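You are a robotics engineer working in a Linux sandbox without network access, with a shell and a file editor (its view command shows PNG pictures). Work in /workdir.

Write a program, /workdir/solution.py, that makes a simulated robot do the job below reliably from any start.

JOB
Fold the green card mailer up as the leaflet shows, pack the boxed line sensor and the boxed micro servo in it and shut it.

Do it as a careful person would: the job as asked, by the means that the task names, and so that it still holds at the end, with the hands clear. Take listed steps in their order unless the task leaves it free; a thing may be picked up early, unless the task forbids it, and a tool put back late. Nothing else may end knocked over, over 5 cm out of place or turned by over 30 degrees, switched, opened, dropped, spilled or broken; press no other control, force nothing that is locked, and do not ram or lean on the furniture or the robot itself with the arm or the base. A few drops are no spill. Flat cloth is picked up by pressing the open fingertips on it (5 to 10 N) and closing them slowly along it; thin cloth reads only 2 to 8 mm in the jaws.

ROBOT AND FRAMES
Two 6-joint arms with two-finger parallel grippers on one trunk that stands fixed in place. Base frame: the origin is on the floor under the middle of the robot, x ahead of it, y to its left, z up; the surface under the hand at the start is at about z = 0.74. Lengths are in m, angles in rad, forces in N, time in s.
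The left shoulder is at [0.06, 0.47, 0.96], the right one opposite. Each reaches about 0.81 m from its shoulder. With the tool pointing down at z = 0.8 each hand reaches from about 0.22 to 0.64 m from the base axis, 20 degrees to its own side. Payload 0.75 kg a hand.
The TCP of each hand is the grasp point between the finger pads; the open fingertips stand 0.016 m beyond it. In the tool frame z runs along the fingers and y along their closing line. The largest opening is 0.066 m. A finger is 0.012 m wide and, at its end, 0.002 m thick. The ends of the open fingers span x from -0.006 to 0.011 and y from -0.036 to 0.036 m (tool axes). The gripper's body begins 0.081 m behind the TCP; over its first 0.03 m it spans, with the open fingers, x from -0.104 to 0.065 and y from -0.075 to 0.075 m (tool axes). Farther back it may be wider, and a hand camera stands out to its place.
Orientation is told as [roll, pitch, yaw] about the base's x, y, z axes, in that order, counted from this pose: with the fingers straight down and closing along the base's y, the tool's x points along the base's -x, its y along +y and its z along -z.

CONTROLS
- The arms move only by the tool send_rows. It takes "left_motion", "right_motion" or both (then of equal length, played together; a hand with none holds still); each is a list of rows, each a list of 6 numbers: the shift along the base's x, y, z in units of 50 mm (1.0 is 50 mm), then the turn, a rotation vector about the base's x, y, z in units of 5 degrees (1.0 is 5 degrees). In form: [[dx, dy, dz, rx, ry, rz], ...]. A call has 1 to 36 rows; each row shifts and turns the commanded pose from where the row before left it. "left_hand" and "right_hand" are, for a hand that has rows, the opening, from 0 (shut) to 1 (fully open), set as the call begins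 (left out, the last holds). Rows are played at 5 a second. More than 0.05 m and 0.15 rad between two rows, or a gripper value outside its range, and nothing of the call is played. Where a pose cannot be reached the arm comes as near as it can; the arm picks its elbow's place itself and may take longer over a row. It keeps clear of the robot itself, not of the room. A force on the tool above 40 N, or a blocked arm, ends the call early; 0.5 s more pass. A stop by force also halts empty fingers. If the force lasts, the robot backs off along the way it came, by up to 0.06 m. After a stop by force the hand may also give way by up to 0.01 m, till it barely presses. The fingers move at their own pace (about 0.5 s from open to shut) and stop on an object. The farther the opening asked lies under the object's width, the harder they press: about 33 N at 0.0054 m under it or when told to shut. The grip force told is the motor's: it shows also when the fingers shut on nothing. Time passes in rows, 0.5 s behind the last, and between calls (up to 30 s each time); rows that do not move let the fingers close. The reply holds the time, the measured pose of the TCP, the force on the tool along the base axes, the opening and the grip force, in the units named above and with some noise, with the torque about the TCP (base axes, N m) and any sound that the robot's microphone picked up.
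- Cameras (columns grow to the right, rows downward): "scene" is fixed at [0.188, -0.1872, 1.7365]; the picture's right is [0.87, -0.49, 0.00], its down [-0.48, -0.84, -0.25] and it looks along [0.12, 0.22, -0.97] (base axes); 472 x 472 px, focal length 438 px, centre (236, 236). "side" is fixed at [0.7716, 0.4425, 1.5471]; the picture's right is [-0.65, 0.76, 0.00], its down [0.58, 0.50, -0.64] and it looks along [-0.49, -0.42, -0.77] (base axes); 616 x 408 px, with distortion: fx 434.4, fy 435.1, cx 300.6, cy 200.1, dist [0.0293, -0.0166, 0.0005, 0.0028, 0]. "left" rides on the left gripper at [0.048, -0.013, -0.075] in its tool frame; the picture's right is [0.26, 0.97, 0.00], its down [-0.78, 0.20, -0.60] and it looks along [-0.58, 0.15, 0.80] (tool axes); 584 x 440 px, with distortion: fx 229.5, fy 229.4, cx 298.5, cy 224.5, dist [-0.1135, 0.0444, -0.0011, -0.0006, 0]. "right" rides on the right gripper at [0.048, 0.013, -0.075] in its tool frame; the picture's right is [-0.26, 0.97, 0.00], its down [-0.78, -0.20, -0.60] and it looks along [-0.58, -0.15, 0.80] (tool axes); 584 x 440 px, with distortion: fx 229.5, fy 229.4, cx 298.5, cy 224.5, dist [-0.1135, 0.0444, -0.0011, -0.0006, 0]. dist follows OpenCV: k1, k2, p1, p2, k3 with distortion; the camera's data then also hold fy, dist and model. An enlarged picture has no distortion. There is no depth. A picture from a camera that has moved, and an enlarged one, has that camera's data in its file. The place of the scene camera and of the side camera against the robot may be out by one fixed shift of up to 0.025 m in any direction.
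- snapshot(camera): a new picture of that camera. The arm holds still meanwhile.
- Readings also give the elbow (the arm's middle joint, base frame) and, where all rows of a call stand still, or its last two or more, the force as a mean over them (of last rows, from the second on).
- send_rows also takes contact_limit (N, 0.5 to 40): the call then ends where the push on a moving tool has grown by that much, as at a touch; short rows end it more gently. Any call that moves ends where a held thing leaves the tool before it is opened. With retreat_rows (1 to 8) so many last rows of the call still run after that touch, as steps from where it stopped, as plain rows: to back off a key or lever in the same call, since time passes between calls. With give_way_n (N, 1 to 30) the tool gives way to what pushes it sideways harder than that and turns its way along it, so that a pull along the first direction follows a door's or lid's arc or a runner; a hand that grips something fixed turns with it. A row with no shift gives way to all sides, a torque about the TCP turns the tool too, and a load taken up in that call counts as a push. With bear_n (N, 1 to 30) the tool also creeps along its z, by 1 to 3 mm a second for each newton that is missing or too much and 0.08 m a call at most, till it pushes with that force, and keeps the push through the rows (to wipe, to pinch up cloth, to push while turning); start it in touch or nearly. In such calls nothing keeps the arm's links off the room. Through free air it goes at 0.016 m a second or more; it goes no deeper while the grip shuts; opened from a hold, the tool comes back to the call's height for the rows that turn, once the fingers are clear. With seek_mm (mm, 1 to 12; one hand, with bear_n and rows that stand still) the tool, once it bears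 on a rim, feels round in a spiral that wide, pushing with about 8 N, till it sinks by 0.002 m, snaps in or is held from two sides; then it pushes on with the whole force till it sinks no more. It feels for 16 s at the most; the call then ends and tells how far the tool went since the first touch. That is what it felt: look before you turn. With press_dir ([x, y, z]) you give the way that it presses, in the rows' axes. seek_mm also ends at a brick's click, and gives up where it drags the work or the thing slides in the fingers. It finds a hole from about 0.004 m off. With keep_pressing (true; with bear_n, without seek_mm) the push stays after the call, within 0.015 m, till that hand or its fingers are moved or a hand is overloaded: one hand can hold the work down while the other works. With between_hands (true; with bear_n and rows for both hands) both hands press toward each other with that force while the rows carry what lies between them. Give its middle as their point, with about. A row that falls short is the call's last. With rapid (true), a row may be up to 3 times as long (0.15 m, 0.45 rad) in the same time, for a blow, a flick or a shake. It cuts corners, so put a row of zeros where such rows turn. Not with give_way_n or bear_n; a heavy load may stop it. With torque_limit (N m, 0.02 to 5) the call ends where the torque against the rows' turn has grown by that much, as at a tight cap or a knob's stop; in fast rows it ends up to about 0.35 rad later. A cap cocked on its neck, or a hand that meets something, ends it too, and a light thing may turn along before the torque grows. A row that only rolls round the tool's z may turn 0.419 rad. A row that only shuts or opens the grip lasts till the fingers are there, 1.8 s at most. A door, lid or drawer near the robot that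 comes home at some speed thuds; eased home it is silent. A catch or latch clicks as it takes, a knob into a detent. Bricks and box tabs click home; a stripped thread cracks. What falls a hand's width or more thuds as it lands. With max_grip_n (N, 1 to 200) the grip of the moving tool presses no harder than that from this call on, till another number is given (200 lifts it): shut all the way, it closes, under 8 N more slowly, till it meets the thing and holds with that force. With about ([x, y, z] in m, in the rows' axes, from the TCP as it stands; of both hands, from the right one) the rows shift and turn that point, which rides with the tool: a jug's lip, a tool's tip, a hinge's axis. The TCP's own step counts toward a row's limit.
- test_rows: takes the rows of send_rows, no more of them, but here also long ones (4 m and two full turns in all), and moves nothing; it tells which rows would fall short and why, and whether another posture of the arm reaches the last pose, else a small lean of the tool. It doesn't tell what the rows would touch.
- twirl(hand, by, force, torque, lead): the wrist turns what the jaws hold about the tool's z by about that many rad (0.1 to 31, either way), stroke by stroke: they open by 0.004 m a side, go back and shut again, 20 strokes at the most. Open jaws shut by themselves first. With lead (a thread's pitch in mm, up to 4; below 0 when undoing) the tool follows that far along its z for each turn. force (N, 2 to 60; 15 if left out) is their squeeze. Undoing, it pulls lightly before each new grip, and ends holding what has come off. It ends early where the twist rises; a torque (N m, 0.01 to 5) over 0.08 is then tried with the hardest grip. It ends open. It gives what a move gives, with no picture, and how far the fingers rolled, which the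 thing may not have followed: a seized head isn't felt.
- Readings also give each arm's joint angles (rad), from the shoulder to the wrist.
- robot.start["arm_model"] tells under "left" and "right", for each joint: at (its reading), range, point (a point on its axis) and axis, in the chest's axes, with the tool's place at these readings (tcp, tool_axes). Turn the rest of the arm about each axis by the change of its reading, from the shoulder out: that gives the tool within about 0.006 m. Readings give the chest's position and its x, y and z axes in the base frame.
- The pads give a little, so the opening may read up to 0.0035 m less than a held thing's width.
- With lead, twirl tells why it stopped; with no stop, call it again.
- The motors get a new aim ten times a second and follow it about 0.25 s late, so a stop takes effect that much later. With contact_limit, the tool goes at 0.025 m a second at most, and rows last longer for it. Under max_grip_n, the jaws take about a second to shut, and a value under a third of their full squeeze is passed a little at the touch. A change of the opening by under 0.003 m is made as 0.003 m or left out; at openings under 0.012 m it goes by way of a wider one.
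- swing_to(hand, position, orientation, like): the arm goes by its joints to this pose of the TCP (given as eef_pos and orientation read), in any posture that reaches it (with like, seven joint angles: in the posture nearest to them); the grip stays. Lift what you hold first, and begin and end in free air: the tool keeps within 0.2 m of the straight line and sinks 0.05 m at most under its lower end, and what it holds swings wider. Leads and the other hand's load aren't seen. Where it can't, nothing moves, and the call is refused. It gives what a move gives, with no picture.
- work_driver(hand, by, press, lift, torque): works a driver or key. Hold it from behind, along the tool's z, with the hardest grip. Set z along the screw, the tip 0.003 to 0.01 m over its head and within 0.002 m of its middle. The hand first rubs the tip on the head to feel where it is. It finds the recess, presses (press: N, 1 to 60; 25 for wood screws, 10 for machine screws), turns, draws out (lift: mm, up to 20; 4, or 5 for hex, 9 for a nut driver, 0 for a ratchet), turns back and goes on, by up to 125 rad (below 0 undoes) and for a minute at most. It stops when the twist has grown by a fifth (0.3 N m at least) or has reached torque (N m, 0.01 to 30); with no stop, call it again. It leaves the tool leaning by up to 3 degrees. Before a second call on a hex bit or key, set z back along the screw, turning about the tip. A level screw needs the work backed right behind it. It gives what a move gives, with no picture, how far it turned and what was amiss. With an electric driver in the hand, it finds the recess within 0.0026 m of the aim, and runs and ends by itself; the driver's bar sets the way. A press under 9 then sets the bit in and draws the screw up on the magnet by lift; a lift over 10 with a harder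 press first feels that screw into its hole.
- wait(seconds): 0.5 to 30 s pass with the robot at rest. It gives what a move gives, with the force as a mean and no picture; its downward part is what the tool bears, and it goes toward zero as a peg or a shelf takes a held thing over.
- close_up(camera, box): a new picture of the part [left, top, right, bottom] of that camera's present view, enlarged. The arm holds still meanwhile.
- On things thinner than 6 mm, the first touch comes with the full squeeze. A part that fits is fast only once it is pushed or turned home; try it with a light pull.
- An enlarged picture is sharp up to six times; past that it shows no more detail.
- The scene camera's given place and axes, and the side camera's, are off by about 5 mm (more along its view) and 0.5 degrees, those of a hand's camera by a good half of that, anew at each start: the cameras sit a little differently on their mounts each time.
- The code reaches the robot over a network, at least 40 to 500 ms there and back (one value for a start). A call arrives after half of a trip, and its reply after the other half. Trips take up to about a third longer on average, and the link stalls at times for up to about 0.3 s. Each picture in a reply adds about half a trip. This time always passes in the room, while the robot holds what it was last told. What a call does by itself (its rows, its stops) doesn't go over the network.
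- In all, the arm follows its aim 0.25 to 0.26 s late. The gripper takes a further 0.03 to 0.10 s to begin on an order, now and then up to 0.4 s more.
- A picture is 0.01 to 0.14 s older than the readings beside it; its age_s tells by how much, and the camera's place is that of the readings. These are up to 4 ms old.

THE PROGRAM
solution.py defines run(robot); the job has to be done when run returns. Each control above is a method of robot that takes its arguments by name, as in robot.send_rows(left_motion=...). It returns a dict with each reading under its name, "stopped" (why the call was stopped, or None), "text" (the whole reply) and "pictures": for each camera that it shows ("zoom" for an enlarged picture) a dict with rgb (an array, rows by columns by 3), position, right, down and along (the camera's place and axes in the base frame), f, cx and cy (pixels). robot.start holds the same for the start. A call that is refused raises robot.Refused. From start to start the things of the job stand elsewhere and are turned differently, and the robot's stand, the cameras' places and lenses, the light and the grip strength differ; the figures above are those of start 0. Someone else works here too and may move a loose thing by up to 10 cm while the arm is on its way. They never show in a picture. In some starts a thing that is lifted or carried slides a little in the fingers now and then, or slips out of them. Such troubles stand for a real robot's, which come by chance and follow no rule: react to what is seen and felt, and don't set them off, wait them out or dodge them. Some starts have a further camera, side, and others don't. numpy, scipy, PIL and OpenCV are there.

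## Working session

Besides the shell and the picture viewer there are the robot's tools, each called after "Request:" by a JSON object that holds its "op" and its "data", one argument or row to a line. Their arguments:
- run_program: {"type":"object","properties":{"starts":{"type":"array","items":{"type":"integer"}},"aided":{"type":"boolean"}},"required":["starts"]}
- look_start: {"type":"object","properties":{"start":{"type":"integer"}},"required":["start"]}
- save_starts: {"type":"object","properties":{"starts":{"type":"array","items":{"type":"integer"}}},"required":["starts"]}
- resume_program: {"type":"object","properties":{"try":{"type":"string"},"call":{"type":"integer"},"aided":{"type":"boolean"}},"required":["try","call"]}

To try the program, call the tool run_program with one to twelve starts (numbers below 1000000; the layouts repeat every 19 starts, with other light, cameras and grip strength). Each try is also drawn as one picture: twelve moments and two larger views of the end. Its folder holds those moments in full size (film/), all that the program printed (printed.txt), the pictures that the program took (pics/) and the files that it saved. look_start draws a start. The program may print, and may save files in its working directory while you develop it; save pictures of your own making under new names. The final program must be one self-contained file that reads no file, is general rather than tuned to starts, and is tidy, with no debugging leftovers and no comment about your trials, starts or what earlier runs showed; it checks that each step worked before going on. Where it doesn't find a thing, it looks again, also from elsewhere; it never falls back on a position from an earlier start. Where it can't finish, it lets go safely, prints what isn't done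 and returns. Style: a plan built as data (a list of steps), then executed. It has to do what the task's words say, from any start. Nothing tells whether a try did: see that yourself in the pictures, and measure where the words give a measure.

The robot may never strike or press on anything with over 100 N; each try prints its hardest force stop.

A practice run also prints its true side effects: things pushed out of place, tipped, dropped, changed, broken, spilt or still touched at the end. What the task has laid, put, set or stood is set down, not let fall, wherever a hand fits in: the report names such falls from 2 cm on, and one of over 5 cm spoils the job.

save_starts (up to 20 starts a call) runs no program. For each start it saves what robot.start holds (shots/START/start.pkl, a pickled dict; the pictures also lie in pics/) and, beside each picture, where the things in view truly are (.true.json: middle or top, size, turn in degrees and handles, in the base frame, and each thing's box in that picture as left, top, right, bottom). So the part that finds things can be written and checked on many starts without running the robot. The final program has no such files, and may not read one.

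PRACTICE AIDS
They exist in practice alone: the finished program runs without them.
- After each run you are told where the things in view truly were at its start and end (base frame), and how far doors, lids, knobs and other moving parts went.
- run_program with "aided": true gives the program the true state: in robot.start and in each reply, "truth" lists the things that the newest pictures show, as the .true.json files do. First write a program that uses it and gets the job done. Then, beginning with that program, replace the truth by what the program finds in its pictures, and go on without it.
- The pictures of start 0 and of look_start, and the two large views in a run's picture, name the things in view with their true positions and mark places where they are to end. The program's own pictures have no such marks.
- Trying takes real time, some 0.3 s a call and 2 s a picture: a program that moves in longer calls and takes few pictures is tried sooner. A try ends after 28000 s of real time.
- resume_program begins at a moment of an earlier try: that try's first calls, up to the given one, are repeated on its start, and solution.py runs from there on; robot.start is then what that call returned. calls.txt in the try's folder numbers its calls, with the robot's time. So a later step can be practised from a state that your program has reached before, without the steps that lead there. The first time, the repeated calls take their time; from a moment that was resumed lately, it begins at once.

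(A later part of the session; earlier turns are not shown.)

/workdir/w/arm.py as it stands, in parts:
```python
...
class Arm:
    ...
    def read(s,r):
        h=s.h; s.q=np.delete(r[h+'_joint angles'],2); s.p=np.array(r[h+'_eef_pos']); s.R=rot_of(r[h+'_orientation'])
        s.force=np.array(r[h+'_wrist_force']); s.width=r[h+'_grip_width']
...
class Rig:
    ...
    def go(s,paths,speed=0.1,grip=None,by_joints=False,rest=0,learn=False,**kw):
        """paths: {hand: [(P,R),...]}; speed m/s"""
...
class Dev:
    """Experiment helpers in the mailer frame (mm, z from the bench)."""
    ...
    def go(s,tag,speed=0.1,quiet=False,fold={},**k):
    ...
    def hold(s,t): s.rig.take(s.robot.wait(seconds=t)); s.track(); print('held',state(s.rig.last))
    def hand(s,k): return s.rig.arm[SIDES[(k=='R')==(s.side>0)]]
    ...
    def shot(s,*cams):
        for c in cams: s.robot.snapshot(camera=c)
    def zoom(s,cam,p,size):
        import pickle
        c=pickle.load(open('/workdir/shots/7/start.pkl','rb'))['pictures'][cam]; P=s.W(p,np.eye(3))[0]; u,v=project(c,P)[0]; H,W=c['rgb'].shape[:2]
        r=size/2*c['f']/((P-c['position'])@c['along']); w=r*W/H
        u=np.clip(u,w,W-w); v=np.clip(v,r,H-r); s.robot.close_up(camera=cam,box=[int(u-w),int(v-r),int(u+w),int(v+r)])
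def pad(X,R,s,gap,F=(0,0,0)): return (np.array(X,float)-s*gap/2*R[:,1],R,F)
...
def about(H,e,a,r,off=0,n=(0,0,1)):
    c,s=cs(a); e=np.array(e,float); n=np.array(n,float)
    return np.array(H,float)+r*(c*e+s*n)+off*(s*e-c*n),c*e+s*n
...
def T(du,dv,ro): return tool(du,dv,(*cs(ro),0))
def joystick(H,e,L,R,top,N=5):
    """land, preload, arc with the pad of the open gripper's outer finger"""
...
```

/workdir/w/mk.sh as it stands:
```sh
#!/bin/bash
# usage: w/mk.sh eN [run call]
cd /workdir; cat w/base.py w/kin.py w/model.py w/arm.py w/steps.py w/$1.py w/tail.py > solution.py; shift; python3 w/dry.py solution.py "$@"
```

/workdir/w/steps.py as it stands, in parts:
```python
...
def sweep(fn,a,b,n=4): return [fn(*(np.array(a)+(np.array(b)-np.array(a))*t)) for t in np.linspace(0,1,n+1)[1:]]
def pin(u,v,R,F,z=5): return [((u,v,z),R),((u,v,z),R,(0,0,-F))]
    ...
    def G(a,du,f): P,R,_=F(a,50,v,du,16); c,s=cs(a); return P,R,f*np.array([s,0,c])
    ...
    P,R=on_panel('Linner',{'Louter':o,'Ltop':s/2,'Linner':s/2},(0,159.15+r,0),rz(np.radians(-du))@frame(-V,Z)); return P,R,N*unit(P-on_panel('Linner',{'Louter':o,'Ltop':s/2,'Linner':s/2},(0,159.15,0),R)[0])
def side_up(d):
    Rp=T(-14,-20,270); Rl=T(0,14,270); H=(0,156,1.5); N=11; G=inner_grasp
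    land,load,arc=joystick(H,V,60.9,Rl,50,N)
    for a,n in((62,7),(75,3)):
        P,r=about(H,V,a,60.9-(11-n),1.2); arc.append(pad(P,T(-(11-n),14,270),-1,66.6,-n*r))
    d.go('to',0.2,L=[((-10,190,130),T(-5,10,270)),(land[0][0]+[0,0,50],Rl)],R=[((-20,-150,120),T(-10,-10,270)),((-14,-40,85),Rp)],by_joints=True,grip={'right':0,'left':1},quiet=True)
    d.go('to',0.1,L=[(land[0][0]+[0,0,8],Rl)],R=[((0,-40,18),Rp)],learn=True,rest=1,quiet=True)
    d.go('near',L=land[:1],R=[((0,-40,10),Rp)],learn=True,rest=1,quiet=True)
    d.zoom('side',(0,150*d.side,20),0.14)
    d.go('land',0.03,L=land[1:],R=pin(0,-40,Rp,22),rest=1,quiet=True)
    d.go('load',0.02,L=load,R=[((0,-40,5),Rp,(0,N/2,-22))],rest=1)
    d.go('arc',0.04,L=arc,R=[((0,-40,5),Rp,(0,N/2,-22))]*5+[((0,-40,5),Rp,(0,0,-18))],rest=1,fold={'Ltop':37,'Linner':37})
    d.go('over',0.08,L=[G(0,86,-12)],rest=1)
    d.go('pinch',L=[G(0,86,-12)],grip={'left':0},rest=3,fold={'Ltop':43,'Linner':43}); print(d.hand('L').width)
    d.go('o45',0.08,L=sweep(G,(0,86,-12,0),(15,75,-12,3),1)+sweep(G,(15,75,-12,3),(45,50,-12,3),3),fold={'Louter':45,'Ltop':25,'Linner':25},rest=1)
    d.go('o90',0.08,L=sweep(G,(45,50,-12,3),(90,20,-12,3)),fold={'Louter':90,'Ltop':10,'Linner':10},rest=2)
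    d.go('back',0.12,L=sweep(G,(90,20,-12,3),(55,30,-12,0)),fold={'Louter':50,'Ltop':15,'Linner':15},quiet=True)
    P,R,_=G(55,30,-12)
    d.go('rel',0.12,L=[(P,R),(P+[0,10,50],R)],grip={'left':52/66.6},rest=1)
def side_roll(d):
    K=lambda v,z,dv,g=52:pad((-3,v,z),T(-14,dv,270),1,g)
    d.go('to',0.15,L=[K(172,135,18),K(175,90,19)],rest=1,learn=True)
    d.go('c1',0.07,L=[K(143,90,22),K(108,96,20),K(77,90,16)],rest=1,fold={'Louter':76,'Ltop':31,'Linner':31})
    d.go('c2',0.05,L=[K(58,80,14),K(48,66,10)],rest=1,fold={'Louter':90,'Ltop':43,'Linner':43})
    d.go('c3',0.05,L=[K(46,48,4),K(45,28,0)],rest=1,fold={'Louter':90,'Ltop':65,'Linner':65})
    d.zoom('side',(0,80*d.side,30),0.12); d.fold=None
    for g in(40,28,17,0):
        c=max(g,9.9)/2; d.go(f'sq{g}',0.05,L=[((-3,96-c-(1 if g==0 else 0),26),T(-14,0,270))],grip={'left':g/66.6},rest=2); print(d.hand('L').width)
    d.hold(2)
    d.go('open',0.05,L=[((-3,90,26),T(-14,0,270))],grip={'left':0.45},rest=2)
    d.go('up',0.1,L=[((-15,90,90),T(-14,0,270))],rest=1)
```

View /workdir/w/m.png

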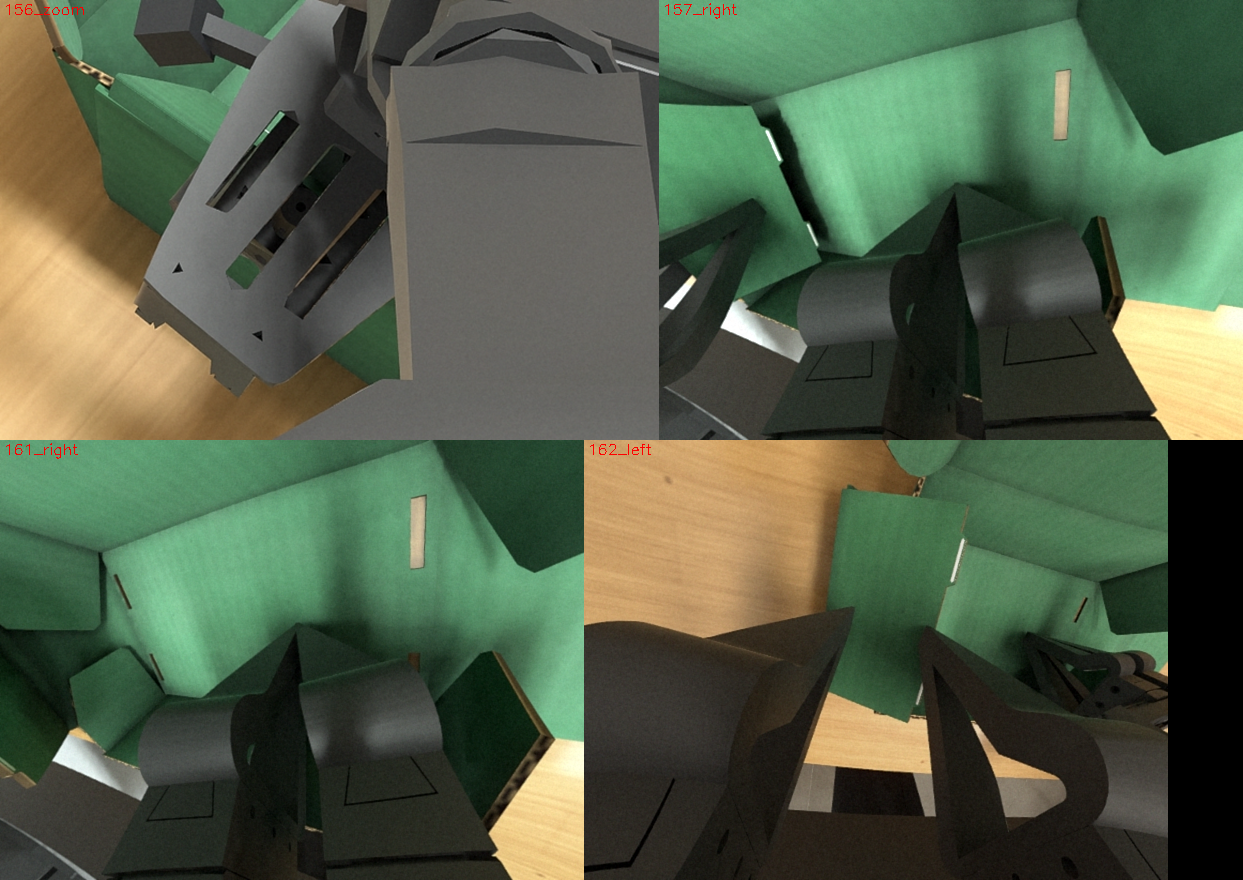

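```bash
cd /workdir; cat runs/029_start7/printed.txt | cut -c1-230; sed -n '86,116p' runs/029_start7/calls.txt | cut -c1-150; cat w/e18.py; cat w/dry.py
```

```text
nf r[-59.7 -70.5 45.4]e[-3 -0 0]F[-4 -1 3] M[389 8 741]-88/0 Lbackear=78 Lfrontear=83 Rbackear=61 Rfrontear=83 Rtop=-1 back=71 front=92 lid=5
nb r[58.0 -98.9 83.6]e[1 -4 -1]F[6 3 -2] M[389 8 741]-88/0 Lbackear=78 Lfrontear=83 Llidwing=28 Rbackear=61 Rfrontear=83 Rlidwing=6 Rtop=-1 back=93 front=83 lid=6
away l[-10.3 33.1 81.3]e[2 -2 -4]F[0 0 -1] r[0.0 -190.0 89.9]e[0 -0 -0]F[3 0 -2] M[389 8 741]-88/0 Lbackear=78 Lfrontear=83 Llidwing=28 Rbackear=61 Rlidwing=1 Rtop=-1 back=84 front=83 lid=6
load l[-3.2 179.1 8.5]e[-3 -6 0]F[-2 17 12] r[-3.3 -43.3 4.1]e[-3 -3 -1]F[5 -1 16] M[385 3 741]-88/0 Lbackear=78 Lfrontear=83 Louter=1 Rbackear=61 Rfrontear=82 back=83 front=83 lid=5
arc l[-2.6 140.7 59.8]e[-1 2 -0]F[2 0 -0] r[-5.0 -46.8 4.4]e[-5 -7 -1]F[1 2 13] M[382 -6 741]-88/0 Lbackear=78 Lfrontear=83 Linner=46 Llidwing=28 Louter=7 Ltop=11 Rbackear=61 Rfrontear=82 back=82 front=83
over l[-0.5 163.2 37.8]e[-1 4 -2]F[-2 3 1] M[382 -6 741]-88/0 Lbackear=78 Lfrontear=83 Linner=35 Llidwing=28 Louter=5 Ltop=7 Rbackear=61 Rfrontear=82 back=82 front=83
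pinch l[0.1 161.1 39.4]e[0 1 -1]F[-1 4 3] M[382 -6 741]-88/0 Lbackear=78 Lfrontear=83 Linner=73 Llidwing=28 Ltop=11 Rbackear=61 Rfrontear=82 back=82 front=83
0.002
o45 l[-0.4 135.1 83.4]e[-0 1 -0]F[-3 6 1] M[382 -6 741]-88/0 Lbackear=78 Lfrontear=83 Linner=46 Llidwing=28 Louter=44 Ltop=5 Rbackear=61 Rfrontear=82 back=82 front=83
o90 l[-0.7 79.4 100.8]e[-1 -1 2]F[-4 10 -1] M[382 -7 741]-88/0 Lbackear=89 Lfrontear=89 Linner=22 Llidwing=103 Louter=89 Ltop=-1 Rbackear=61 Rfrontear=82 back=68 front=82
rel l[-0.7 140.9 138.5]e[-1 -2 -2]F[-1 -1 -3] M[382 -7 741]-88/0 Lbackear=78 Lfrontear=83 Linner=31 Llidwing=52 Louter=43 Rbackear=61 Rfrontear=82 back=70 front=82
to l[-3.1 197.4 84.5]e[-2 -2 3]F[0 -1 2] M[382 -7 741]-88/0 Lbackear=78 Lfrontear=83 Linner=31 Llidwing=52 Louter=43 Rbackear=61 Rfrontear=82 back=70 front=82
c1 l[0.2 103.3 79.7]e[2 1 -4]F[-2 4 1] M[382 -7 741]-88/0 Lbackear=87 Lfrontear=88 Linner=54 Llidwing=52 Louter=83 Ltop=6 Rbackear=61 Rfrontear=82 back=70 front=81
c2 l[0.8 75.5 59.7]e[3 2 -2]F[-2 5 2] M[382 -7 741]-88/0 Lbackear=93 Lfrontear=95 Linner=84 Llidwing=52 Louter=91 Ltop=12 Rbackear=61 Rfrontear=82 back=70 front=81
c3 l[-0.8 73.4 31.5]e[2 2 4]F[-6 14 10] M[382 -7 741]-88/0 Lbackear=89 Lfrontear=89 Linner=120 Llidwing=52 Louter=89 Ltop=10 Rbackear=61 Rfrontear=82 back=70 front=81
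STOPPED stopped in row 3 (left hand): the held thing left the tool; the commanded pose is now the measured one
sq40 l[-0.0 74.1 31.6]e[-0 -1 0]F[-2 1 2] M[382 -7 741]-89/0 Lbackear=90 Lfrontear=90 Linner=120 Llidwing=52 Louter=90 Ltop=16 Rbackear=61 Rfrontear=82 back=70 front=81 stopped in row 3 (left hand): the held thing left the tool; t
HALT
86 232.2 s send_rows
87 232.4 s snapshot
88 232.8 s snapshot
89 235.7 s send_rows
90 238.1 s send_rows
91 241.3 s send_rows
92 243.3 s send_rows
93 244.8 s send_rows
94 247.2 s send_rows
95 251.6 s send_rows
96 253.4 s send_rows
97 254.5 s send_rows
98 254.8 s close_up
99 257.7 s send_rows
100 259.4 s send_rows
101 262.6 s send_rows
102 264.0 s send_rows
103 266.0 s send_rows
104 267.8 s send_rows
105 269.8 s send_rows
106 271.3 s send_rows
107 272.9 s send_rows
108 274.8 s send_rows
109 277.3 s send_rows
110 279.1 s send_rows
111 280.8 s send_rows
112 281.1 s close_up
113 283.1 s send_rows
def main(robot):
    d=Dev(robot,run='027_start7'); d.fold={'front':71,'back':71,'lid':5,'Lwing':28,'Lfear':83,'Lbear':78,'Rfear':83,'Rbear':61}
    d.hand('R').bias[:]=0
    d.side=-1; nudge(d); d.fold.update(front=83,back=81); d.side=1; side_up(d); side_roll(d); d.shot('left','side')
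"""Kinematic dry run: python3 w/dry.py solution.py [run call]"""
import sys,pickle,os,json,io,contextlib
src=open(sys.argv[1]).read(); os.makedirs('/tmp/dry',exist_ok=True); os.chdir('/tmp/dry')
G={'__name__':'x'}; exec(src,G); globals().update({k:v for k,v in G.items() if not k.startswith('__')})
from scipy.spatial import cKDTree
def boxpts(x,y,z,n=4): return np.array([(a,b,c) for a in np.linspace(*x,n) for b in np.linspace(*y,n+2) for c in np.linspace(*z,3)])
def grip_pts(g):
    P=[boxpts((-20,25),(-65,65),(-111,-81)),boxpts((-25,25),(-22,22),(-200,-111)),boxpts((-104,-55),(-22,22),(-130,-81)),boxpts((35,65),(-28,28),(-100,-72))]
    for s in(1,-1):
        for d in(0,10,25,45,70,97):
            w=min(d*.38,24)
            P.append(np.array([(x,s*(33.3*g+y),15.6-d) for x in(-1.3-w,8.45+w) for y in(d*.115,1.3+min(d*.34,38))]))
    return np.vstack(P)*1e-3
BOX={'rail':((-20,25),(-65,65),(-111,-81)),'body':((-28,28),(-25,25),(-260,-111)),'d405':((-104,-20),(-22,22),(-130,-81)),'pod':((25,65),(-28,28),(-100,-72))}
def panel_pts():
    out={}
    for n,(_,_,_,poly) in PANELS.items():
        g=np.array([(a,b,0) for a in np.arange(-.114,.28,.006) for b in np.arange(-.222,.222,.006)])
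        out[n]=np.vstack([g[inside(poly,g)],RIM[1][RIM[0]==n]])
    return out
PP=panel_pts()
def card_gap(h,q,g,d,fold):
    p,R=fk(h,q)[:2]; out={}
    for n,(Q,t) in place_panels((*d.M[:2],0.7415,d.yaw),fold).items():
        X=((PP[n]@Q.T+t-p)@R)*1e3
        for k,b in BOX.items():
            b=np.array(b); out[h[0]+k+'-'+n]=np.linalg.norm(np.maximum(0,np.maximum(b[:,0]-X,X-b[:,1])),axis=1).min()
        dd=15.6-X[:,2]; m=(dd>25)&(dd<100)
        if m.any():
            X=X[m]; dd=dd[m]; w=np.minimum(.38*dd,24); y=np.abs(X[:,1])-33.3*g
            out[h[0]+'finger-'+n]=np.maximum(np.abs(X[:,0]-3.6)-4.9-w,np.maximum(.115*dd-y,y-1.3-np.minimum(.34*dd,38))).min()
    return out
class Fake:
    class Refused(Exception): pass
    def __init__(s):
        s.start=pickle.load(open('/workdir/shots/7/start.pkl','rb')); s.t=0; s.g={'left':1,'right':1}
        if len(sys.argv)>2:
            T={l.split()[0]:float(l.split()[1]) for l in open(f'/workdir/runs/{sys.argv[2]}/calls.txt')}[sys.argv[3]]
            s.start=[r for r in (json.loads(l)['r'] for l in open(f'/workdir/runs/{sys.argv[2]}/log.jsonl')) if r['time_s']<=T+.06][-1]; s.t=s.start['time_s']; sys.stderr.write(f'from {s.t}\n')
        s.r=dict(s.start); s.r.pop('pictures',0); s.truth=s.r.get('truth',[]); s.rig=None
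    def reply(s): return dict(s.r,time_s=s.t,stopped=None,text='')
    def pts(s,h,q):
        p,R=fk(h,q)[:2]; return p+grip_pts(s.g[h])@R.T
    def send_rows(s,**k):
        rig=sys._getframe(1).f_locals.get('s'); Q=sys._getframe(1).f_locals['Q']; i0=sys._getframe(1).f_locals['i']; n=max(len(k.get(h+'_motion',[])) for h in SIDES)
        for h in SIDES: s.g[h]=k.get(h+'_hand',s.g[h])
        worst={'table':9,'plate':9,'hands':9,'q4':9,'lim':9}
        f=sys._getframe(2).f_locals; d=f['s']; gaps={}; N=len(list(Q.values())[0])
        for i in range(n):
            q={h:(Q[h][i0+i][:6] if h in Q else rig.arm[h].aim+rig.arm[h].off) for h in SIDES}; P={h:s.pts(h,q[h]) for h in SIDES}
            worst['hands']=min(worst['hands'],cKDTree(P['left']).query(P['right'])[0].min())
            if d.fold is not None:
                t=(i0+i+1)/N; fold={k:d.was.get(k,0)+(v-d.was.get(k,0))*t for k,v in d.fold.items()}
                for h in SIDES:
                    for k2,v in card_gap(h,q[h],s.g[h],d,fold).items(): gaps[k2]=min(gaps.get(k2,99),v)
            for h in Q:
                b=P[h][:288]; worst['table']=min(worst['table'],b[:,2].min()-0.74)
                worst['plate']=min(worst['plate'],np.maximum(P[h][:,0]-0.177,P[h][:,2]-0.833).min()); worst['q4']=min(worst['q4'],abs(q[h][4]))
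                worst['lim']=min(worst['lim'],(q[h]-[-3,-1.815,0.035,-3.05,-1.83,-3.05]).min(),([3,1.22,3.107,3.05,2.2,3.05]-q[h]).min(),(q[h][2]-0.45))
        bad=[f'{a}={v*(1e3 if a in("table","plate","hands") else 1):.2f}' for a,v in worst.items() if v<{'table':.012,'plate':.035,'hands':.02,'q4':.22,'lim':.15}[a]]
        bad+=[f'{a}={v:.0f}' for a,v in gaps.items() if v<(3 if 'finger' in a else 8)]
        s.t+=n*.2+.7
        for h in Q:
            q=rig.arm[h].aim; p,R=fk(h,q)[:2]; s.r[h+'_eef_pos']=list(p); s.r[h+'_orientation']=list(rpy_of(R)); s.r[h+'_joint angles']=list(np.insert(q,2,0)); s.r[h+'_grip_width']=s.g[h]*.066
        f=sys._getframe(2).f_locals
        if bad or '-v' in os.environ.get('V',''): sys.stderr.write(f"{f.get('tag','')} n={n} {' '.join(bad)} "+' '.join(h[0]+f3(rig.arm[h].aim,2) for h in Q)+'\n')
        return s.reply()
    def wait(s,seconds): s.t+=seconds; return s.reply()
    def snapshot(s,**k): s.t+=.3; return {'pictures':{}}
    close_up=snapshot
r=Fake()
with contextlib.redirect_stdout(io.StringIO()): G['run'](r)
print('sim time',round(r.t))
```

```bash
cd /workdir
python3 - <<'E'
import re
s=open('w/steps.py').read()
s=s.replace("""def side_up(d):
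    Rp=T(-14,-20,270); Rl=T(0,14,270); H=(0,156,1.5); N=11; G=inner_grasp
    land,load,arc=joystick(H,V,60.9,Rl,50,N)
    for a,n in((62,7),(75,3)):
        P,r=about(H,V,a,60.9-(11-n),1.2); arc.append(pad(P,T(-(11-n),14,270),-1,66.6,-n*r))""","""def side_up(d,N=11,h=156):
    Rp=T(-14,-20,270); Rl=T(0,14,270); H=(0,h,1.5); G=inner_grasp; L=216.9-h
    land,load,arc=joystick(H,V,L,Rl,50,N)
    for a,n in((62,7),(75,3)):
        P,r=about(H,V,a,L-(11-n),1.2); arc.append(pad(P,T(-(11-n),14,270),-1,66.6,-min(n,N)*r))""")
s=s.replace("""    for g in(40,28,17,0):
        c=max(g,9.9)/2; d.go(f'sq{g}',0.05,L=[((-3,96-c-(1 if g==0 else 0),26),T(-14,0,270))],grip={'left':g/66.6},rest=2); print(d.hand('L').width)
    d.hold(2)
""","""    for g in(40,28,17,0,30,17,0):
        c=max(g,9.9)/2; d.go(f'sq{g}',0.05,L=[((-3,96-c-(1 if g==0 else 0),28),T(-14,0,270))],grip={'left':g/66.6},rest=2); print(d.hand('L').width)
    d.hold(2); d.shot('left','right')
""")
open('w/steps.py','w').write(s)
E
cat > w/e20.py <<'E'
def main(robot):
    d=Dev(robot,run='029_start7'); d.fold={'front':83,'back':84,'lid':5,'Lwing':28,'Lfear':83,'Lbear':78,'Rfear':83,'Rbear':61}
    d.side=-1; side_up(d,8,153); side_roll(d); d.shot('left','right')
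E
w/mk.sh e20 029_start7 94
```

```text
sim time 295from 247.2
land n=10 lfinger-Lfear=0 l[0.95 0.68 1.70 -0.06 0.32 -2.17] r[0.64 0.57 1.84 0.30 0.63 -2.82]
load n=4 lfinger-Lfear=0 l[0.95 0.68 1.70 -0.06 0.32 -2.17] r[0.65 0.58 1.83 0.30 0.63 -2.81]
arc n=12 lfinger-Lfear=0 l[0.95 0.68 1.70 -0.06 0.32 -2.17] r[0.78 0.47 1.80 0.10 0.63 -2.53]
over n=4 lfinger-Lfear=0 r[0.83 0.51 1.81 -0.22 0.64 -2.22]
pinch n=4 lfinger-Lfear=0 rfinger-Rinner=-3 r[0.83 0.51 1.81 -0.22 0.64 -2.22]
o45 n=5 lfinger-Lfear=0 rfinger-Rinner=3 r[0.92 0.53 1.58 -0.32 0.97 -2.12]
o90 n=6 lfinger-Lfear=0 rfinger-Rinner=3 r[1.05 0.81 1.05 -0.42 1.47 -2.09]
back n=4 lfinger-Lfear=0 rfinger-Rinner=-1 r[0.87 0.45 1.70 -0.19 0.79 -2.22]
rel n=4 lfinger-Lfear=0 r[0.85 0.35 1.68 -0.17 0.91 -2.26]
to n=5 lfinger-Lfear=0 r[0.65 0.29 2.07 0.28 0.43 -2.85]
c1 n=9 lfinger-Lfear=0 r[0.87 0.45 1.77 -0.02 0.57 -2.37]
c2 n=5 lfinger-Lfear=0 r[0.94 0.58 1.60 -0.18 0.68 -2.17]
c3 n=5 hands=18.43 lfinger-Lfear=0 r[1.00 0.72 1.46 -0.32 0.84 -2.02]
```

Request:
{"op": "resume_program", "data": {
  "try": "029_start7",
  "call": 94,
  "aided": true
}}

```text
start 7: the program ran to its end; ended at 298 s after 32 calls; force stops 0; side effects: post box is still touched; picture: runs/031_start7/film.png
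truly, at the start (base frame, m): green card mailer middle [0.355, 0.01, 0.741], turned -90.0 degrees; boxed line sensor middle [0.456, -0.285, 0.748], turned -122.0 degrees; green card mailer inside top [0.359, 0.01, 0.743], turned -90.0 degrees; boxed micro servo middle [0.414, 0.328, 0.748], turned -103.0 degrees; green card mailer left outer wall middle [0.355, 0.133, 0.741], turned to -0.0 degrees (shut 90.0, open 0.0); green card mailer left wall top middle [0.355, 0.166, 0.741], turned to 0.0 degrees (shut 90.0, open 0.0); green card mailer left front ear middle [0.273, 0.124, 0.741], turned to -0.0 degrees (shut 90.0, open 0.0); green card mailer left inner wall middle [0.355, 0.199, 0.741], turned to 0.0 degrees (shut 90.0, open 0.0); green card mailer left back ear middle [0.437, 0.124, 0.741], turned to 0.0 degrees (shut 90.0, open 0.0); green card mailer right wall top middle [0.355, -0.145, 0.741], turned to 0.0 degrees (shut 90.0, open 0.0); green card mailer right outer wall middle [0.355, -0.113, 0.741], turned to -0.0 degrees (shut 90.0, open 0.0); green card mailer right inner wall middle [0.355, -0.178, 0.741], turned to 0.0 degrees (shut 90.0, open 0.0); green card mailer right front ear middle [0.273, -0.103, 0.741], turned to -0.0 degrees (shut 90.0, open 0.0); green card mailer front wall middle [0.272, 0.01, 0.741], turned to 0.0 degrees (shut 90.0, open 0.0); green card mailer right back ear middle [0.438, -0.103, 0.741], turned to 0.0 degrees (shut 90.0, open 0.0); green card mailer back wall middle [0.439, 0.01, 0.741], turned to -0.0 degrees (shut 90.0, open 0.0)
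truly, at the end (base frame, m): green card mailer middle [0.391, 0.029, 0.741], turned -84.0 degrees; boxed line sensor middle [0.456, -0.285, 0.748], turned -122.0 degrees; green card mailer inside top [0.395, 0.03, 0.743], turned -84.0 degrees; boxed micro servo middle [0.414, 0.328, 0.748], turned -103.0 degrees; green card mailer left front ear middle [0.346, 0.118, 0.773], turned to 82.4 degrees (shut 90.0, open 0.0); green card mailer front wall middle [0.333, 0.023, 0.77], turned to 81.9 degrees (shut 90.0, open 0.0); green card mailer left back ear middle [0.415, 0.127, 0.773], turned to 78.0 degrees (shut 90.0, open 0.0); green card mailer right front ear middle [0.366, -0.067, 0.773], turned to 82.7 degrees (shut 90.0, open 0.0); green card mailer back wall middle [0.448, 0.036, 0.771], turned to 82.1 degrees (shut 90.0, open 0.0); green card mailer left outer wall middle [0.377, 0.152, 0.742], turned to 0.5 degrees (shut 90.0, open 0.0); green card mailer right lid wing middle [0.466, -0.067, 0.853], turned to 1.2 degrees (shut 90.0, open 0.0); green card mailer right back ear middle [0.439, -0.067, 0.772], turned to 61.0 degrees (shut 90.0, open 0.0); green card mailer right outer wall middle [0.404, -0.093, 0.742], turned to 0.1 degrees (shut 90.0, open 0.0); green card mailer left wall top middle [0.374, 0.184, 0.742], turned to -0.0 degrees (shut 90.0, open 0.0); green card mailer right wall top middle [0.408, -0.126, 0.742], turned to 4.8 degrees (shut 90.0, open 0.0); green card mailer lid middle [0.455, 0.036, 0.852], turned to 5.3 degrees (shut 90.0, open 0.0)
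truly, parts that move: green card mailer left outer wall turns from 90 (shut) to 0 (open) degrees: -0 at the start, -0 to 0.6 on the way, 0.5 at the end; green card mailer left wall top turns from 90 (shut) to 0 (open) degrees: 0 at the start, 0 to 0 on the way, -0 at the end; green card mailer left front ear turns from 90 (shut) to 0 (open) degrees: -0 at the start, -0 to 82.8 on the way, 82.4 at the end; green card mailer left inner wall turns from 90 (shut) to 0 (open) degrees: 0 at the start, 0 to 0 on the way, 0 at the end; green card mailer left back ear turns from 90 (shut) to 0 (open) degrees: 0 at the start, 0 to 78.3 on the way, 78 at the end; green card mailer right wall top turns from 90 (shut) to 0 (open) degrees: 0 at the start, -0.7 to 16.2 on the way, 4.8 at the end; green card mailer right outer wall turns from 90 (shut) to 0 (open) degrees: -0 at the start, -0.1 to 0.4 on the way, 0.1 at the end; green card mailer right inner wall turns from 90 (shut) to 0 (open) degrees: 0 at the start, -0.1 to 58 on the way, 26.2 at the end
90 r[-2.8 -74.0 104.4]e[-3 7 5]F[-4 -6 1] M[390 29 741]-84/0 Lbackear=78 Lfrontear=82 Llidwing=29 Rbackear=61 Rfrontear=82 Rlidwing=1 back=82 front=83 lid=6
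rel r[-0.7 -144.5 139.7]e[-1 -2 -0]F[-0 0 -3] M[390 29 741]-84/0 Lbackear=78 Lfrontear=82 Llidwing=29 Rbackear=61 Rfrontear=82 Rinner=26 Rlidwing=1 back=82 front=83 lid=5
to r[-4.1 -200.9 84.8]e[-3 -1 3]F[0 0 1] M[390 29 741]-84/0 Lbackear=78 Lfrontear=82 Llidwing=29 Rinner=26 Rlidwing=1 Rtop=5 back=82 front=83 lid=5
c1 r[-1.8 -102.9 78.7]e[-0 -1 -4]F[-3 -3 0] M[390 29 741]-84/0 Lbackear=78 Lfrontear=82 Rbackear=61 Rfrontear=82 Rinner=26 Rlidwing=1 Rtop=5 back=82 front=83
c2 r[-0.7 -73.9 57.6]e[1 -0 -4]F[-3 -3 1] M[390 29 741]-84/0 Lbackear=78 Lfrontear=82 Rbackear=61 Rfrontear=82 Rlidwing=1 Rtop=5 back=82 front=83 lid=5
c3 r[6.3 -73.4 39.4]e[9 -2 11]F[-14 -21 18] M[391 30 741]-84/0 Lbackear=78 Lfrontear=82 Rbackear=61 Rfrontear=82 Rinner=26 Rlidwing=1 Rtop=5 back=82 front=83
sq40 r[4.8 -74.6 39.7]e[8 1 12]F[-4 -6 10] M[391 30 741]-84/0 Lbackear=78 Lfrontear=82 Rbackear=61 Rfrontear=83 Rinner=26 Rlidwing=1 Rtop=5 back=82 front=83
0.0392
sq28 r[7.9 -81.9 34.8]e[11 0 7]F[5 2 2] M[391 30 741]-84/0 Lbackear=78 Lfrontear=82 Rbackear=61 Rfrontear=76 Rinner=26 Rlidwing=1 Rtop=5 back=82 front=87
0.0274
sq17 r[9.1 -89.0 32.6]e[12 -1 5]F[6 2 2] M[391 30 741]-84/0 Lbackear=78 Lfrontear=82 Rbackear=61 Rfrontear=74 Rinner=26 Rlidwing=1 Rtop=5 back=82 front=90
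0.0165
sq0 r[9.4 -91.4 33.5]e[12 -1 6]F[6 3 3] M[391 30 741]-84/0 Lbackear=78 Lfrontear=82 Rbackear=61 Rfrontear=82 Rinner=26 Rlidwing=1 Rtop=5 back=82 front=89
0.0
sq30 r[2.9 -81.3 26.5]e[6 -0 -2]F[-1 -5 2] M[391 30 741]-84/0 Lbackear=78 Lfrontear=82 Rbackear=61 Rfrontear=83 Rinner=26 Rlidwing=1 Rtop=5 back=82 front=84
0.03
sq17 r[2.3 -87.7 26.7]e[5 -0 -1]F[3 4 -2] M[391 30 741]-84/0 Lbackear=78 Lfrontear=82 Rbackear=61 Rfrontear=83 Rinner=26 Rlidwing=1 Rtop=5 back=82 front=83
0.0171
sq0 r[2.1 -89.5 27.5]e[5 1 -1]F[4 5 0] M[391 29 741]-84/0 Lbackear=78 Lfrontear=82 Rbackear=61 Rfrontear=90 Rinner=26 Rlidwing=1 Rtop=5 back=82 front=82
0.0011
held M[391 29 741]-84/0 Lbackear=78 Lfrontear=82 Rbackear=61 Rfrontear=90 Rinner=26 Rlidwing=1 Rtop=5 back=82 front=82
open r[1.8 -90.3 26.8]e[5 -0 1]F[1 2 -1] M[391 29 741]-84/0 Lbackear=78 Lfrontear=82 Rbackear=61 Rfrontear=83 Rinner=26 Rlidwing=1 Rtop=5 back=82 front=82
up r[-12.7 -90.7 85.8]e[2 -1 -4]F[2 2 -2] M[391 29 741]-84/0 Lbackear=78 Lfrontear=82 Rbackear=61 Rfrontear=83 Rlidwing=1 Rtop=5 back=82 front=82 lid=5
```

```bash
cd /workdir; head -8 runs/031_start7/printed.txt | cut -c1-230; cd runs/031_start7; ls pics film
```

```text
load l[-1.0 41.3 3.4]e[-1 1 -2]F[6 -2 17] r[-2.7 -181.1 8.3]e[-3 3 0]F[-2 -13 7] M[387 10 741]-88/0 Lbackear=78 Lfrontear=83 Llidwing=28 Rbackear=61 Rfrontear=83 back=84 front=83
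arc l[-2.9 45.2 3.4]e[-3 5 -2]F[2 -4 12] r[-4.2 -136.6 65.9]e[-3 -0 3]F[0 -2 5] M[384 15 741]-87/0 Lbackear=78 Lfrontear=83 Rbackear=61 Rfrontear=82 Rinner=58 Rlidwing=1 Rtop=16 back=83 front=83
over r[3.9 -166.3 41.6]e[4 -7 1]F[-1 -6 5] M[386 18 741]-86/0 Lbackear=78 Lfrontear=83 Rbackear=61 Rfrontear=82 Rinner=35 Rlidwing=1 Rtop=5 back=83 front=83
pinch r[-1.7 -160.4 39.3]e[-2 -1 -1]F[-3 -2 0] M[390 29 741]-84/0 Lbackear=78 Lfrontear=82 Rbackear=61 Rfrontear=82 Rinner=26 Rlidwing=1 Rtop=5 back=82 front=83
0.0
o45 r[0.1 -131.4 86.8]e[0 3 3]F[-3 -3 -0] M[390 29 741]-84/0 Lbackear=78 Lfrontear=82 Rbackear=61 Rfrontear=82 Rinner=26 Rlidwing=1 Rtop=5 back=82 front=83
o90 r[-2.8 -74.0 104.4]e[-3 7 5]F[-4 -6 1] M[390 29 741]-84/0 Lbackear=78 Lfrontear=82 Llidwing=29 Rbackear=61 Rfrontear=82 Rlidwing=1 back=82 front=83 lid=6
rel r[-0.7 -144.5 139.7]e[-1 -2 -0]F[-0 0 -3] M[390 29 741]-84/0 Lbackear=78 Lfrontear=82 Llidwing=29 Rbackear=61 Rfrontear=82 Rinner=26 Rlidwing=1 back=82 front=83 lid=5
film:
00_232s.png
01_232s.png
02_245s.png
03_245s.png
04_258s.png
05_258s.png
06_273s.png
07_273s.png
08_288s.png
09_288s.png
10_298s.png
11_298s.png

pics:
133_zoom.json
133_zoom.png
149_zoom.json
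149_zoom.png
159_left.json
159_left.png
160_right.json
160_right.png
163_left.json
163_left.png
164_right.json
164_right.png
```

```bash
cd /workdir
python3 - <<'E'
s=open('w/steps.py').read()
a=s.index('def side_up'); b=s.index('def side_roll')
s=s[:a]+'''def side_up(d,N=8.5,h=157):
    Rp=T(-14,-17,270); Rl=T(0,14,270); H=(0,h,1.5); G=inner_grasp; L=216.9-h; v=-38
    land,load,arc=joystick(H,V,L,Rl,50,N)
    for a,n,du in((62,7.5,-3),(75,6.5,-6),(90,5.5,-9),(104,4.5,-12)):
        P,r=about(H,V,a,L,1.2); arc.append(pad(P,T(du,14,270),-1,66.6,-n*r))
    d.go('to',0.2,L=[((-10,190,130),T(-5,10,270)),(land[0][0]+[0,0,50],Rl)],R=[((-20,-150,120),T(-10,-10,270)),((-14,v,85),Rp)],by_joints=True,grip={'right':0,'left':1},quiet=True)
    d.go('to',0.1,L=[(land[0][0]+[0,0,8],Rl)],R=[((0,v,18),Rp)],learn=True,rest=1,quiet=True)
    d.go('near',L=land[:1],R=[((0,v,10),Rp)],learn=True,rest=1,quiet=True)
    d.zoom('side',(0,150*d.side,20),0.14)
    d.go('land',0.03,L=land[1:],R=pin(0,v,Rp,22),rest=1,quiet=True)
    d.go('load',0.02,L=load,R=[((0,v,5),Rp,(0,N/2,-22))],rest=1,quiet=True)
    d.go('arc',0.04,L=arc,R=[((0,v,5),Rp,(0,N/2,-22))]*5+[((0,v,5),Rp,(0,0,-18))],rest=1,fold={'Ltop':15,'Linner':85})
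    P,R,_=G(0,62,-12); Q=arc[-1]
    d.go('off',0.12,L=[(Q[0]+[0,15,18],Q[1]),(P+[0,25,40],R),(P+[0,12,0],R)],grip={'left':0.85},rest=1,fold={'Ltop':5,'Linner':45})
    d.go('pinch',0.03,L=[(P,R)],grip={'left':0},rest=2,fold={'Ltop':31,'Linner':31},quiet=True); print(d.hand('L').width)
    d.go('o45',0.08,L=sweep(G,(0,62,-12,0),(15,60,-12,3),1)+sweep(G,(15,60,-12,3),(45,45,-12,3),3),fold={'Louter':45,'Ltop':25,'Linner':25},quiet=True)
    d.go('o90',0.08,L=sweep(G,(45,45,-12,3),(88,22,-12,3)),fold={'Louter':90,'Ltop':10,'Linner':10},rest=2)
    d.go('back',0.12,L=sweep(G,(88,22,-12,3),(55,35,-12,0)),fold={'Louter':50,'Ltop':15,'Linner':15},quiet=True)
    P,R,_=G(55,35,-12)
    d.go('rel',0.12,L=[(P,R),(P+[0,10,50],R)],grip={'left':52/66.6},rest=1)
'''+s[b:]
open('w/steps.py','w').write(s)
E
sed -i 's/side_up(d,8,153)/side_up(d)/' w/e20.py; w/mk.sh e20 029_start7 94
```

```text
sim time 310from 247.2
off n=36 lim=0.05 r[0.58 0.31 2.11 0.77 0.41 3.01]
pinch n=5 rfinger-Rinner=-3 r[0.63 0.45 2.08 1.01 0.33 2.81]
o45 n=36 lim=0.04 rfinger-Rinner=-4 r[0.78 0.42 1.89 -0.03 0.54 -2.40]
o45 n=2 rfinger-Rinner=-2 r[0.89 0.49 1.66 -0.26 0.87 -2.17]
o90 n=6 rfinger-Rinner=1 r[1.05 0.81 1.07 -0.43 1.46 -2.09]
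back n=4 rfinger-Rinner=-1 r[0.90 0.49 1.63 -0.26 0.90 -2.16]
c3 n=5 hands=12.80 r[1.00 0.72 1.46 -0.32 0.84 -2.02]
sq40 n=3 hands=16.75 r[0.99 0.71 1.48 -0.33 0.83 -2.02]
```

Request:
{"op": "resume_program", "data": {
  "try": "029_start7",
  "call": 94,
  "aided": true
}}

```text
start 7: the program ran to its end; ended at 314 s after 34 calls; force stops 0; side effects: post box is still touched; picture: runs/032_start7/film.png
truly, at the start (base frame, m): green card mailer middle [0.355, 0.01, 0.741], turned -90.0 degrees; boxed line sensor middle [0.456, -0.285, 0.748], turned -122.0 degrees; green card mailer inside top [0.359, 0.01, 0.743], turned -90.0 degrees; boxed micro servo middle [0.414, 0.328, 0.748], turned -103.0 degrees; green card mailer left outer wall middle [0.355, 0.133, 0.741], turned to -0.0 degrees (shut 90.0, open 0.0); green card mailer left wall top middle [0.355, 0.166, 0.741], turned to 0.0 degrees (shut 90.0, open 0.0); green card mailer left front ear middle [0.273, 0.124, 0.741], turned to -0.0 degrees (shut 90.0, open 0.0); green card mailer left inner wall middle [0.355, 0.199, 0.741], turned to 0.0 degrees (shut 90.0, open 0.0); green card mailer left back ear middle [0.437, 0.124, 0.741], turned to 0.0 degrees (shut 90.0, open 0.0); green card mailer right wall top middle [0.355, -0.145, 0.741], turned to 0.0 degrees (shut 90.0, open 0.0); green card mailer right outer wall middle [0.355, -0.113, 0.741], turned to -0.0 degrees (shut 90.0, open 0.0); green card mailer right inner wall middle [0.355, -0.178, 0.741], turned to 0.0 degrees (shut 90.0, open 0.0); green card mailer right front ear middle [0.273, -0.103, 0.741], turned to -0.0 degrees (shut 90.0, open 0.0); green card mailer front wall middle [0.272, 0.01,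 0.741], turned to 0.0 degrees (shut 90.0, open 0.0); green card mailer right back ear middle [0.438, -0.103, 0.741], turned to 0.0 degrees (shut 90.0, open 0.0); green card mailer back wall middle [0.439, 0.01, 0.741], turned to -0.0 degrees (shut 90.0, open 0.0)
truly, at the end (base frame, m): green card mailer middle [0.384, 0.018, 0.741], turned -88.0 degrees; boxed line sensor middle [0.456, -0.285, 0.748], turned -122.0 degrees; green card mailer inside top [0.388, 0.018, 0.743], turned -88.0 degrees; boxed micro servo middle [0.414, 0.328, 0.748], turned -103.0 degrees; green card mailer left front ear middle [0.345, 0.109, 0.773], turned to 82.6 degrees (shut 90.0, open 0.0); green card mailer front wall middle [0.326, 0.016, 0.77], turned to 82.0 degrees (shut 90.0, open 0.0); green card mailer left back ear middle [0.414, 0.114, 0.772], turned to 78.2 degrees (shut 90.0, open 0.0); green card mailer right front ear middle [0.351, -0.084, 0.772], turned to 64.5 degrees (shut 90.0, open 0.0); green card mailer back wall middle [0.441, 0.02, 0.771], turned to 83.5 degrees (shut 90.0, open 0.0); green card mailer left outer wall middle [0.379, 0.141, 0.742], turned to 0.5 degrees (shut 90.0, open 0.0); green card mailer right lid wing middle [0.449, -0.083, 0.853], turned to 1.2 degrees (shut 90.0, open 0.0); green card mailer right back ear middle [0.424, -0.082, 0.772], turned to 61.0 degrees (shut 90.0, open 0.0); green card mailer right outer wall middle [0.389, -0.105, 0.742], turned to 0.0 degrees (shut 90.0, open 0.0); green card mailer left wall top middle [0.377, 0.174, 0.742], turned to -0.0 degrees (shut 90.0, open 0.0); green card mailer right inner wall middle [0.391, -0.161, 0.763], turned to 45.3 degrees (shut 90.0, open 0.0); green card mailer right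 wall top middle [0.39, -0.138, 0.742], turned to 1.6 degrees (shut 90.0, open 0.0)
truly, parts that move: green card mailer left outer wall turns from 90 (shut) to 0 (open) degrees: -0 at the start, -0 to 0.5 on the way, 0.5 at the end; green card mailer left wall top turns from 90 (shut) to 0 (open) degrees: 0 at the start, 0 to 0 on the way, -0 at the end; green card mailer left front ear turns from 90 (shut) to 0 (open) degrees: -0 at the start, -0 to 82.8 on the way, 82.6 at the end; green card mailer left inner wall turns from 90 (shut) to 0 (open) degrees: 0 at the start, 0 to 0 on the way, 0 at the end; green card mailer left back ear turns from 90 (shut) to 0 (open) degrees: 0 at the start, 0 to 78.3 on the way, 78.2 at the end; green card mailer right wall top turns from 90 (shut) to 0 (open) degrees: 0 at the start, -0.7 to 3.9 on the way, 1.6 at the end; green card mailer right outer wall turns from 90 (shut) to 0 (open) degrees: -0 at the start, -0.1 to 0.3 on the way, 0 at the end; green card mailer right inner wall turns from 90 (shut) to 0 (open) degrees: 0 at the start, -0.1 to 92.8 on the way, 45.3 at the end
3
0.0
o90 r[-6.8 -98.7 93.8]e[-7 -16 -5]F[-3 -4 1] M[384 17 741]-88/0 Lbackear=78 Lfrontear=83 Rbackear=61 Rfrontear=82 Rinner=46 Rlidwing=1 Rtop=2 back=84 front=83
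rel r[-2.7 -140.2 139.4]e[-3 -1 -1]F[0 2 -2] M[384 17 741]-88/0 Lbackear=78 Lfrontear=83 Llidwing=29 Rbackear=61 Rfrontear=82 Rinner=46 Rlidwing=1 back=84 front=83 lid=6
to r[-2.4 -200.1 80.7]e[-1 -0 -1]F[-0 0 2] M[384 17 741]-88/0 Lbackear=78 Lfrontear=83 Llidwing=29 Rinner=46 Rlidwing=1 Rtop=2 back=84 front=83 lid=6
c1 r[-3.6 -101.8 82.6]e[-2 0 -1]F[-3 -3 0] M[384 17 741]-88/0 Lbackear=78 Lfrontear=83 Rbackear=61 Rfrontear=82 Rinner=46 Rlidwing=1 Rtop=2 back=84 front=83
c2 r[-3.2 -73.2 62.5]e[-1 0 1]F[-2 -3 1] M[384 17 741]-88/0 Lbackear=78 Lfrontear=83 Rbackear=61 Rfrontear=82 Rlidwing=1 Rtop=2 back=84 front=83 lid=6
c3 r[2.2 -66.6 44.3]e[5 4 16]F[-6 -13 16] M[384 18 741]-88/0 Lbackear=78 Lfrontear=83 Rbackear=61 Rfrontear=83 Rlidwing=1 Rtop=2 back=84 front=83 lid=6
sq40 r[1.5 -67.5 44.0]e[4 8 16]F[2 6 6] M[384 18 741]-88/0 Lbackear=78 Lfrontear=83 Rbackear=61 Rfrontear=83 Rlidwing=1 Rtop=2 back=84 front=83 lid=6
0.0395
sq28 r[-1.5 -70.8 43.3]e[1 11 15]F[1 6 6] M[384 18 741]-88/0 Lbackear=78 Lfrontear=83 Rbackear=61 Rfrontear=83 Rinner=45 Rlidwing=1 Rtop=2 back=84 front=83
0.0277
sq17 r[-3.3 -74.1 42.3]e[-0 13 14]F[1 6 6] M[384 18 741]-88/0 Lbackear=78 Lfrontear=83 Rbackear=61 Rfrontear=83 Rinner=45 Rlidwing=1 Rtop=2 back=84 front=83
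0.0165
sq0 r[0.4 -88.5 36.8]e[3 2 9]F[2 2 2] M[384 18 741]-88/0 Lbackear=78 Lfrontear=83 Rbackear=61 Rfrontear=77 Rinner=45 Rlidwing=1 Rtop=2 back=84 front=83
0.0
sq30 r[3.1 -85.0 32.8]e[6 -4 5]F[0 -4 4] M[384 18 741]-88/0 Lbackear=78 Lfrontear=83 Rbackear=61 Rfrontear=62 Rinner=45 Rlidwing=1 Rtop=2 back=84 front=86
0.0302
sq17 r[-2.9 -87.6 28.2]e[0 -0 0]F[3 3 -2] M[384 18 741]-88/0 Lbackear=78 Lfrontear=83 Rbackear=61 Rfrontear=54 Rinner=45 Rlidwing=1 Rtop=2 back=84 front=83
0.0171
sq0 r[-3.7 -89.7 27.5]e[-1 0 -1]F[2 4 -2] M[384 18 741]-88/0 Lbackear=78 Lfrontear=83 Rbackear=61 Rfrontear=60 Rinner=45 Rlidwing=1 Rtop=2 back=84 front=83
0.0
held M[384 18 741]-88/0 Lbackear=78 Lfrontear=83 Rbackear=61 Rfrontear=60 Rinner=45 Rlidwing=1 Rtop=2 back=84 front=83
open r[-2.6 -90.6 27.7]e[0 -1 2]F[1 2 0] M[384 18 741]-88/0 Lbackear=78 Lfrontear=83 Rbackear=61 Rfrontear=48 Rinner=45 Rlidwing=1 Rtop=2 back=84 front=83
up r[-15.0 -91.8 89.8]e[0 -2 -0]F[1 1 -1] M[384 18 741]-88/0 Lbackear=78 Lfrontear=83 Rbackear=61 Rfrontear=64 Rinner=45 Rlidwing=1 Rtop=2 back=84 front=82
```

```bash
cd /workdir
python3 - <<'E'
s=open('w/steps.py').read()
s=s.replace("P,R,_=G(0,62,-12); Q=arc[-1]","P,R,_=G(0,73,-12); Q=arc[-1]")
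s=s.replace("(P+[0,25,40],R),(P+[0,12,0],R)],grip={'left':0.85}","(P+[0,25,40],R),(P+[0,12,0],R)],grip={'left':1}")
s=s.replace("sweep(G,(0,62,-12,0),(15,60,-12,3),1)+sweep(G,(15,60,-12,3),(45,45,-12,3),3)","sweep(G,(0,73,-12,0),(15,65,-12,3),1)+sweep(G,(15,65,-12,3),(45,45,-12,3),3)")
s=s.replace("fold={'Ltop':31,'Linner':31},quiet=True); print","fold={'Ltop':36,'Linner':36},quiet=True); print")
open('w/steps.py','w').write(s)
E
V=-v w/mk.sh e20 029_start7 94; head -5 runs/032_start7/printed.txt | cut -c1-220
```

```text
sim time 296
arc l[-3.3 41.9 3.4]e[-3 4 -2]F[2 -6 11] r[-5.9 -114.6 66.7]e[-4 -3 -1]F[-4 -3 9] M[384 16 741]-88/0 Lbackear=78 Lfrontear=83 Rbackear=61 Rfrontear=82 Rinner=93 Rlidwing=1 Rtop=4 back=84 front=83
off r[-2.9 -186.0 71.5]e[-3 0 36]F[-2 -1 1] M[384 16 741]-88/0 Lbackear=78 Lfrontear=83 Rbackear=61 Rfrontear=82 Rinner=46 Rlidwing=1 Rtop=2 back=84 front=83
0.0
o90 r[-6.8 -98.7 93.8]e[-7 -16 -5]F[-3 -4 1] M[384 17 741]-88/0 Lbackear=78 Lfrontear=83 Rbackear=61 Rfrontear=82 Rinner=46 Rlidwing=1 Rtop=2 back=84 front=83
rel r[-2.7 -140.2 139.4]e[-3 -1 -1]F[0 2 -2] M[384 17 741]-88/0 Lbackear=78 Lfrontear=83 Llidwing=29 Rbackear=61 Rfrontear=82 Rinner=46 Rlidwing=1 back=84 front=83 lid=6from 247.2
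to n=17  l[0.99 0.51 1.66 -0.15 0.56 -2.06] r[0.64 0.44 1.83 0.24 0.77 -2.75]
to n=5  l[0.96 0.67 1.65 -0.15 0.42 -2.08] r[0.64 0.54 1.84 0.28 0.66 -2.80]
near n=2  l[0.96 0.68 1.65 -0.15 0.40 -2.07] r[0.64 0.55 1.84 0.29 0.65 -2.81]
land n=10  l[0.96 0.70 1.65 -0.15 0.39 -2.07] r[0.64 0.57 1.84 0.30 0.63 -2.82]
load n=4  l[0.96 0.70 1.65 -0.15 0.39 -2.07] r[0.65 0.58 1.83 0.30 0.63 -2.81]
arc n=15  l[0.96 0.70 1.65 -0.15 0.39 -2.07] r[0.85 0.48 1.76 -0.02 0.59 -2.39]
off n=7  r[0.70 0.44 2.00 0.24 0.38 -2.70]
pinch n=4 rfinger-Rinner=-3 r[0.73 0.45 1.97 0.21 0.39 -2.65]
o45 n=4 rfinger-Rinner=-2 r[0.89 0.49 1.66 -0.26 0.87 -2.17]
o90 n=6 rfinger-Rinner=1 r[1.05 0.81 1.07 -0.43 1.46 -2.09]
back n=4 rfinger-Rinner=-1 r[0.90 0.49 1.63 -0.26 0.90 -2.16]
rel n=4  r[0.89 0.39 1.60 -0.24 1.01 -2.21]
to n=6  r[0.65 0.29 2.07 0.28 0.43 -2.85]
c1 n=9  r[0.87 0.45 1.77 -0.02 0.57 -2.37]
c2 n=5  r[0.94 0.58 1.60 -0.18 0.68 -2.17]
c3 n=5 hands=12.80 r[1.00 0.72 1.46 -0.32 0.84 -2.02]
sq40 n=3 hands=16.75 r[0.99 0.71 1.48 -0.33 0.83 -2.02]
sq28 n=3  r[0.98 0.70 1.51 -0.33 0.82 -2.02]
sq17 n=3  r[0.98 0.68 1.53 -0.33 0.80 -2.02]
sq0 n=3  r[0.97 0.68 1.54 -0.33 0.80 -2.03]
sq30 n=3  r[0.99 0.70 1.50 -0.33 0.82 -2.02]
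sq17 n=3  r[0.98 0.68 1.53 -0.33 0.80 -2.02]
sq0 n=3  r[0.97 0.68 1.54 -0.33 0.80 -2.03]
open n=3  r[0.97 0.68 1.54 -0.33 0.79 -2.02]
up n=5  r[0.99 0.54 1.55 -0.30 0.93 -2.05]
```

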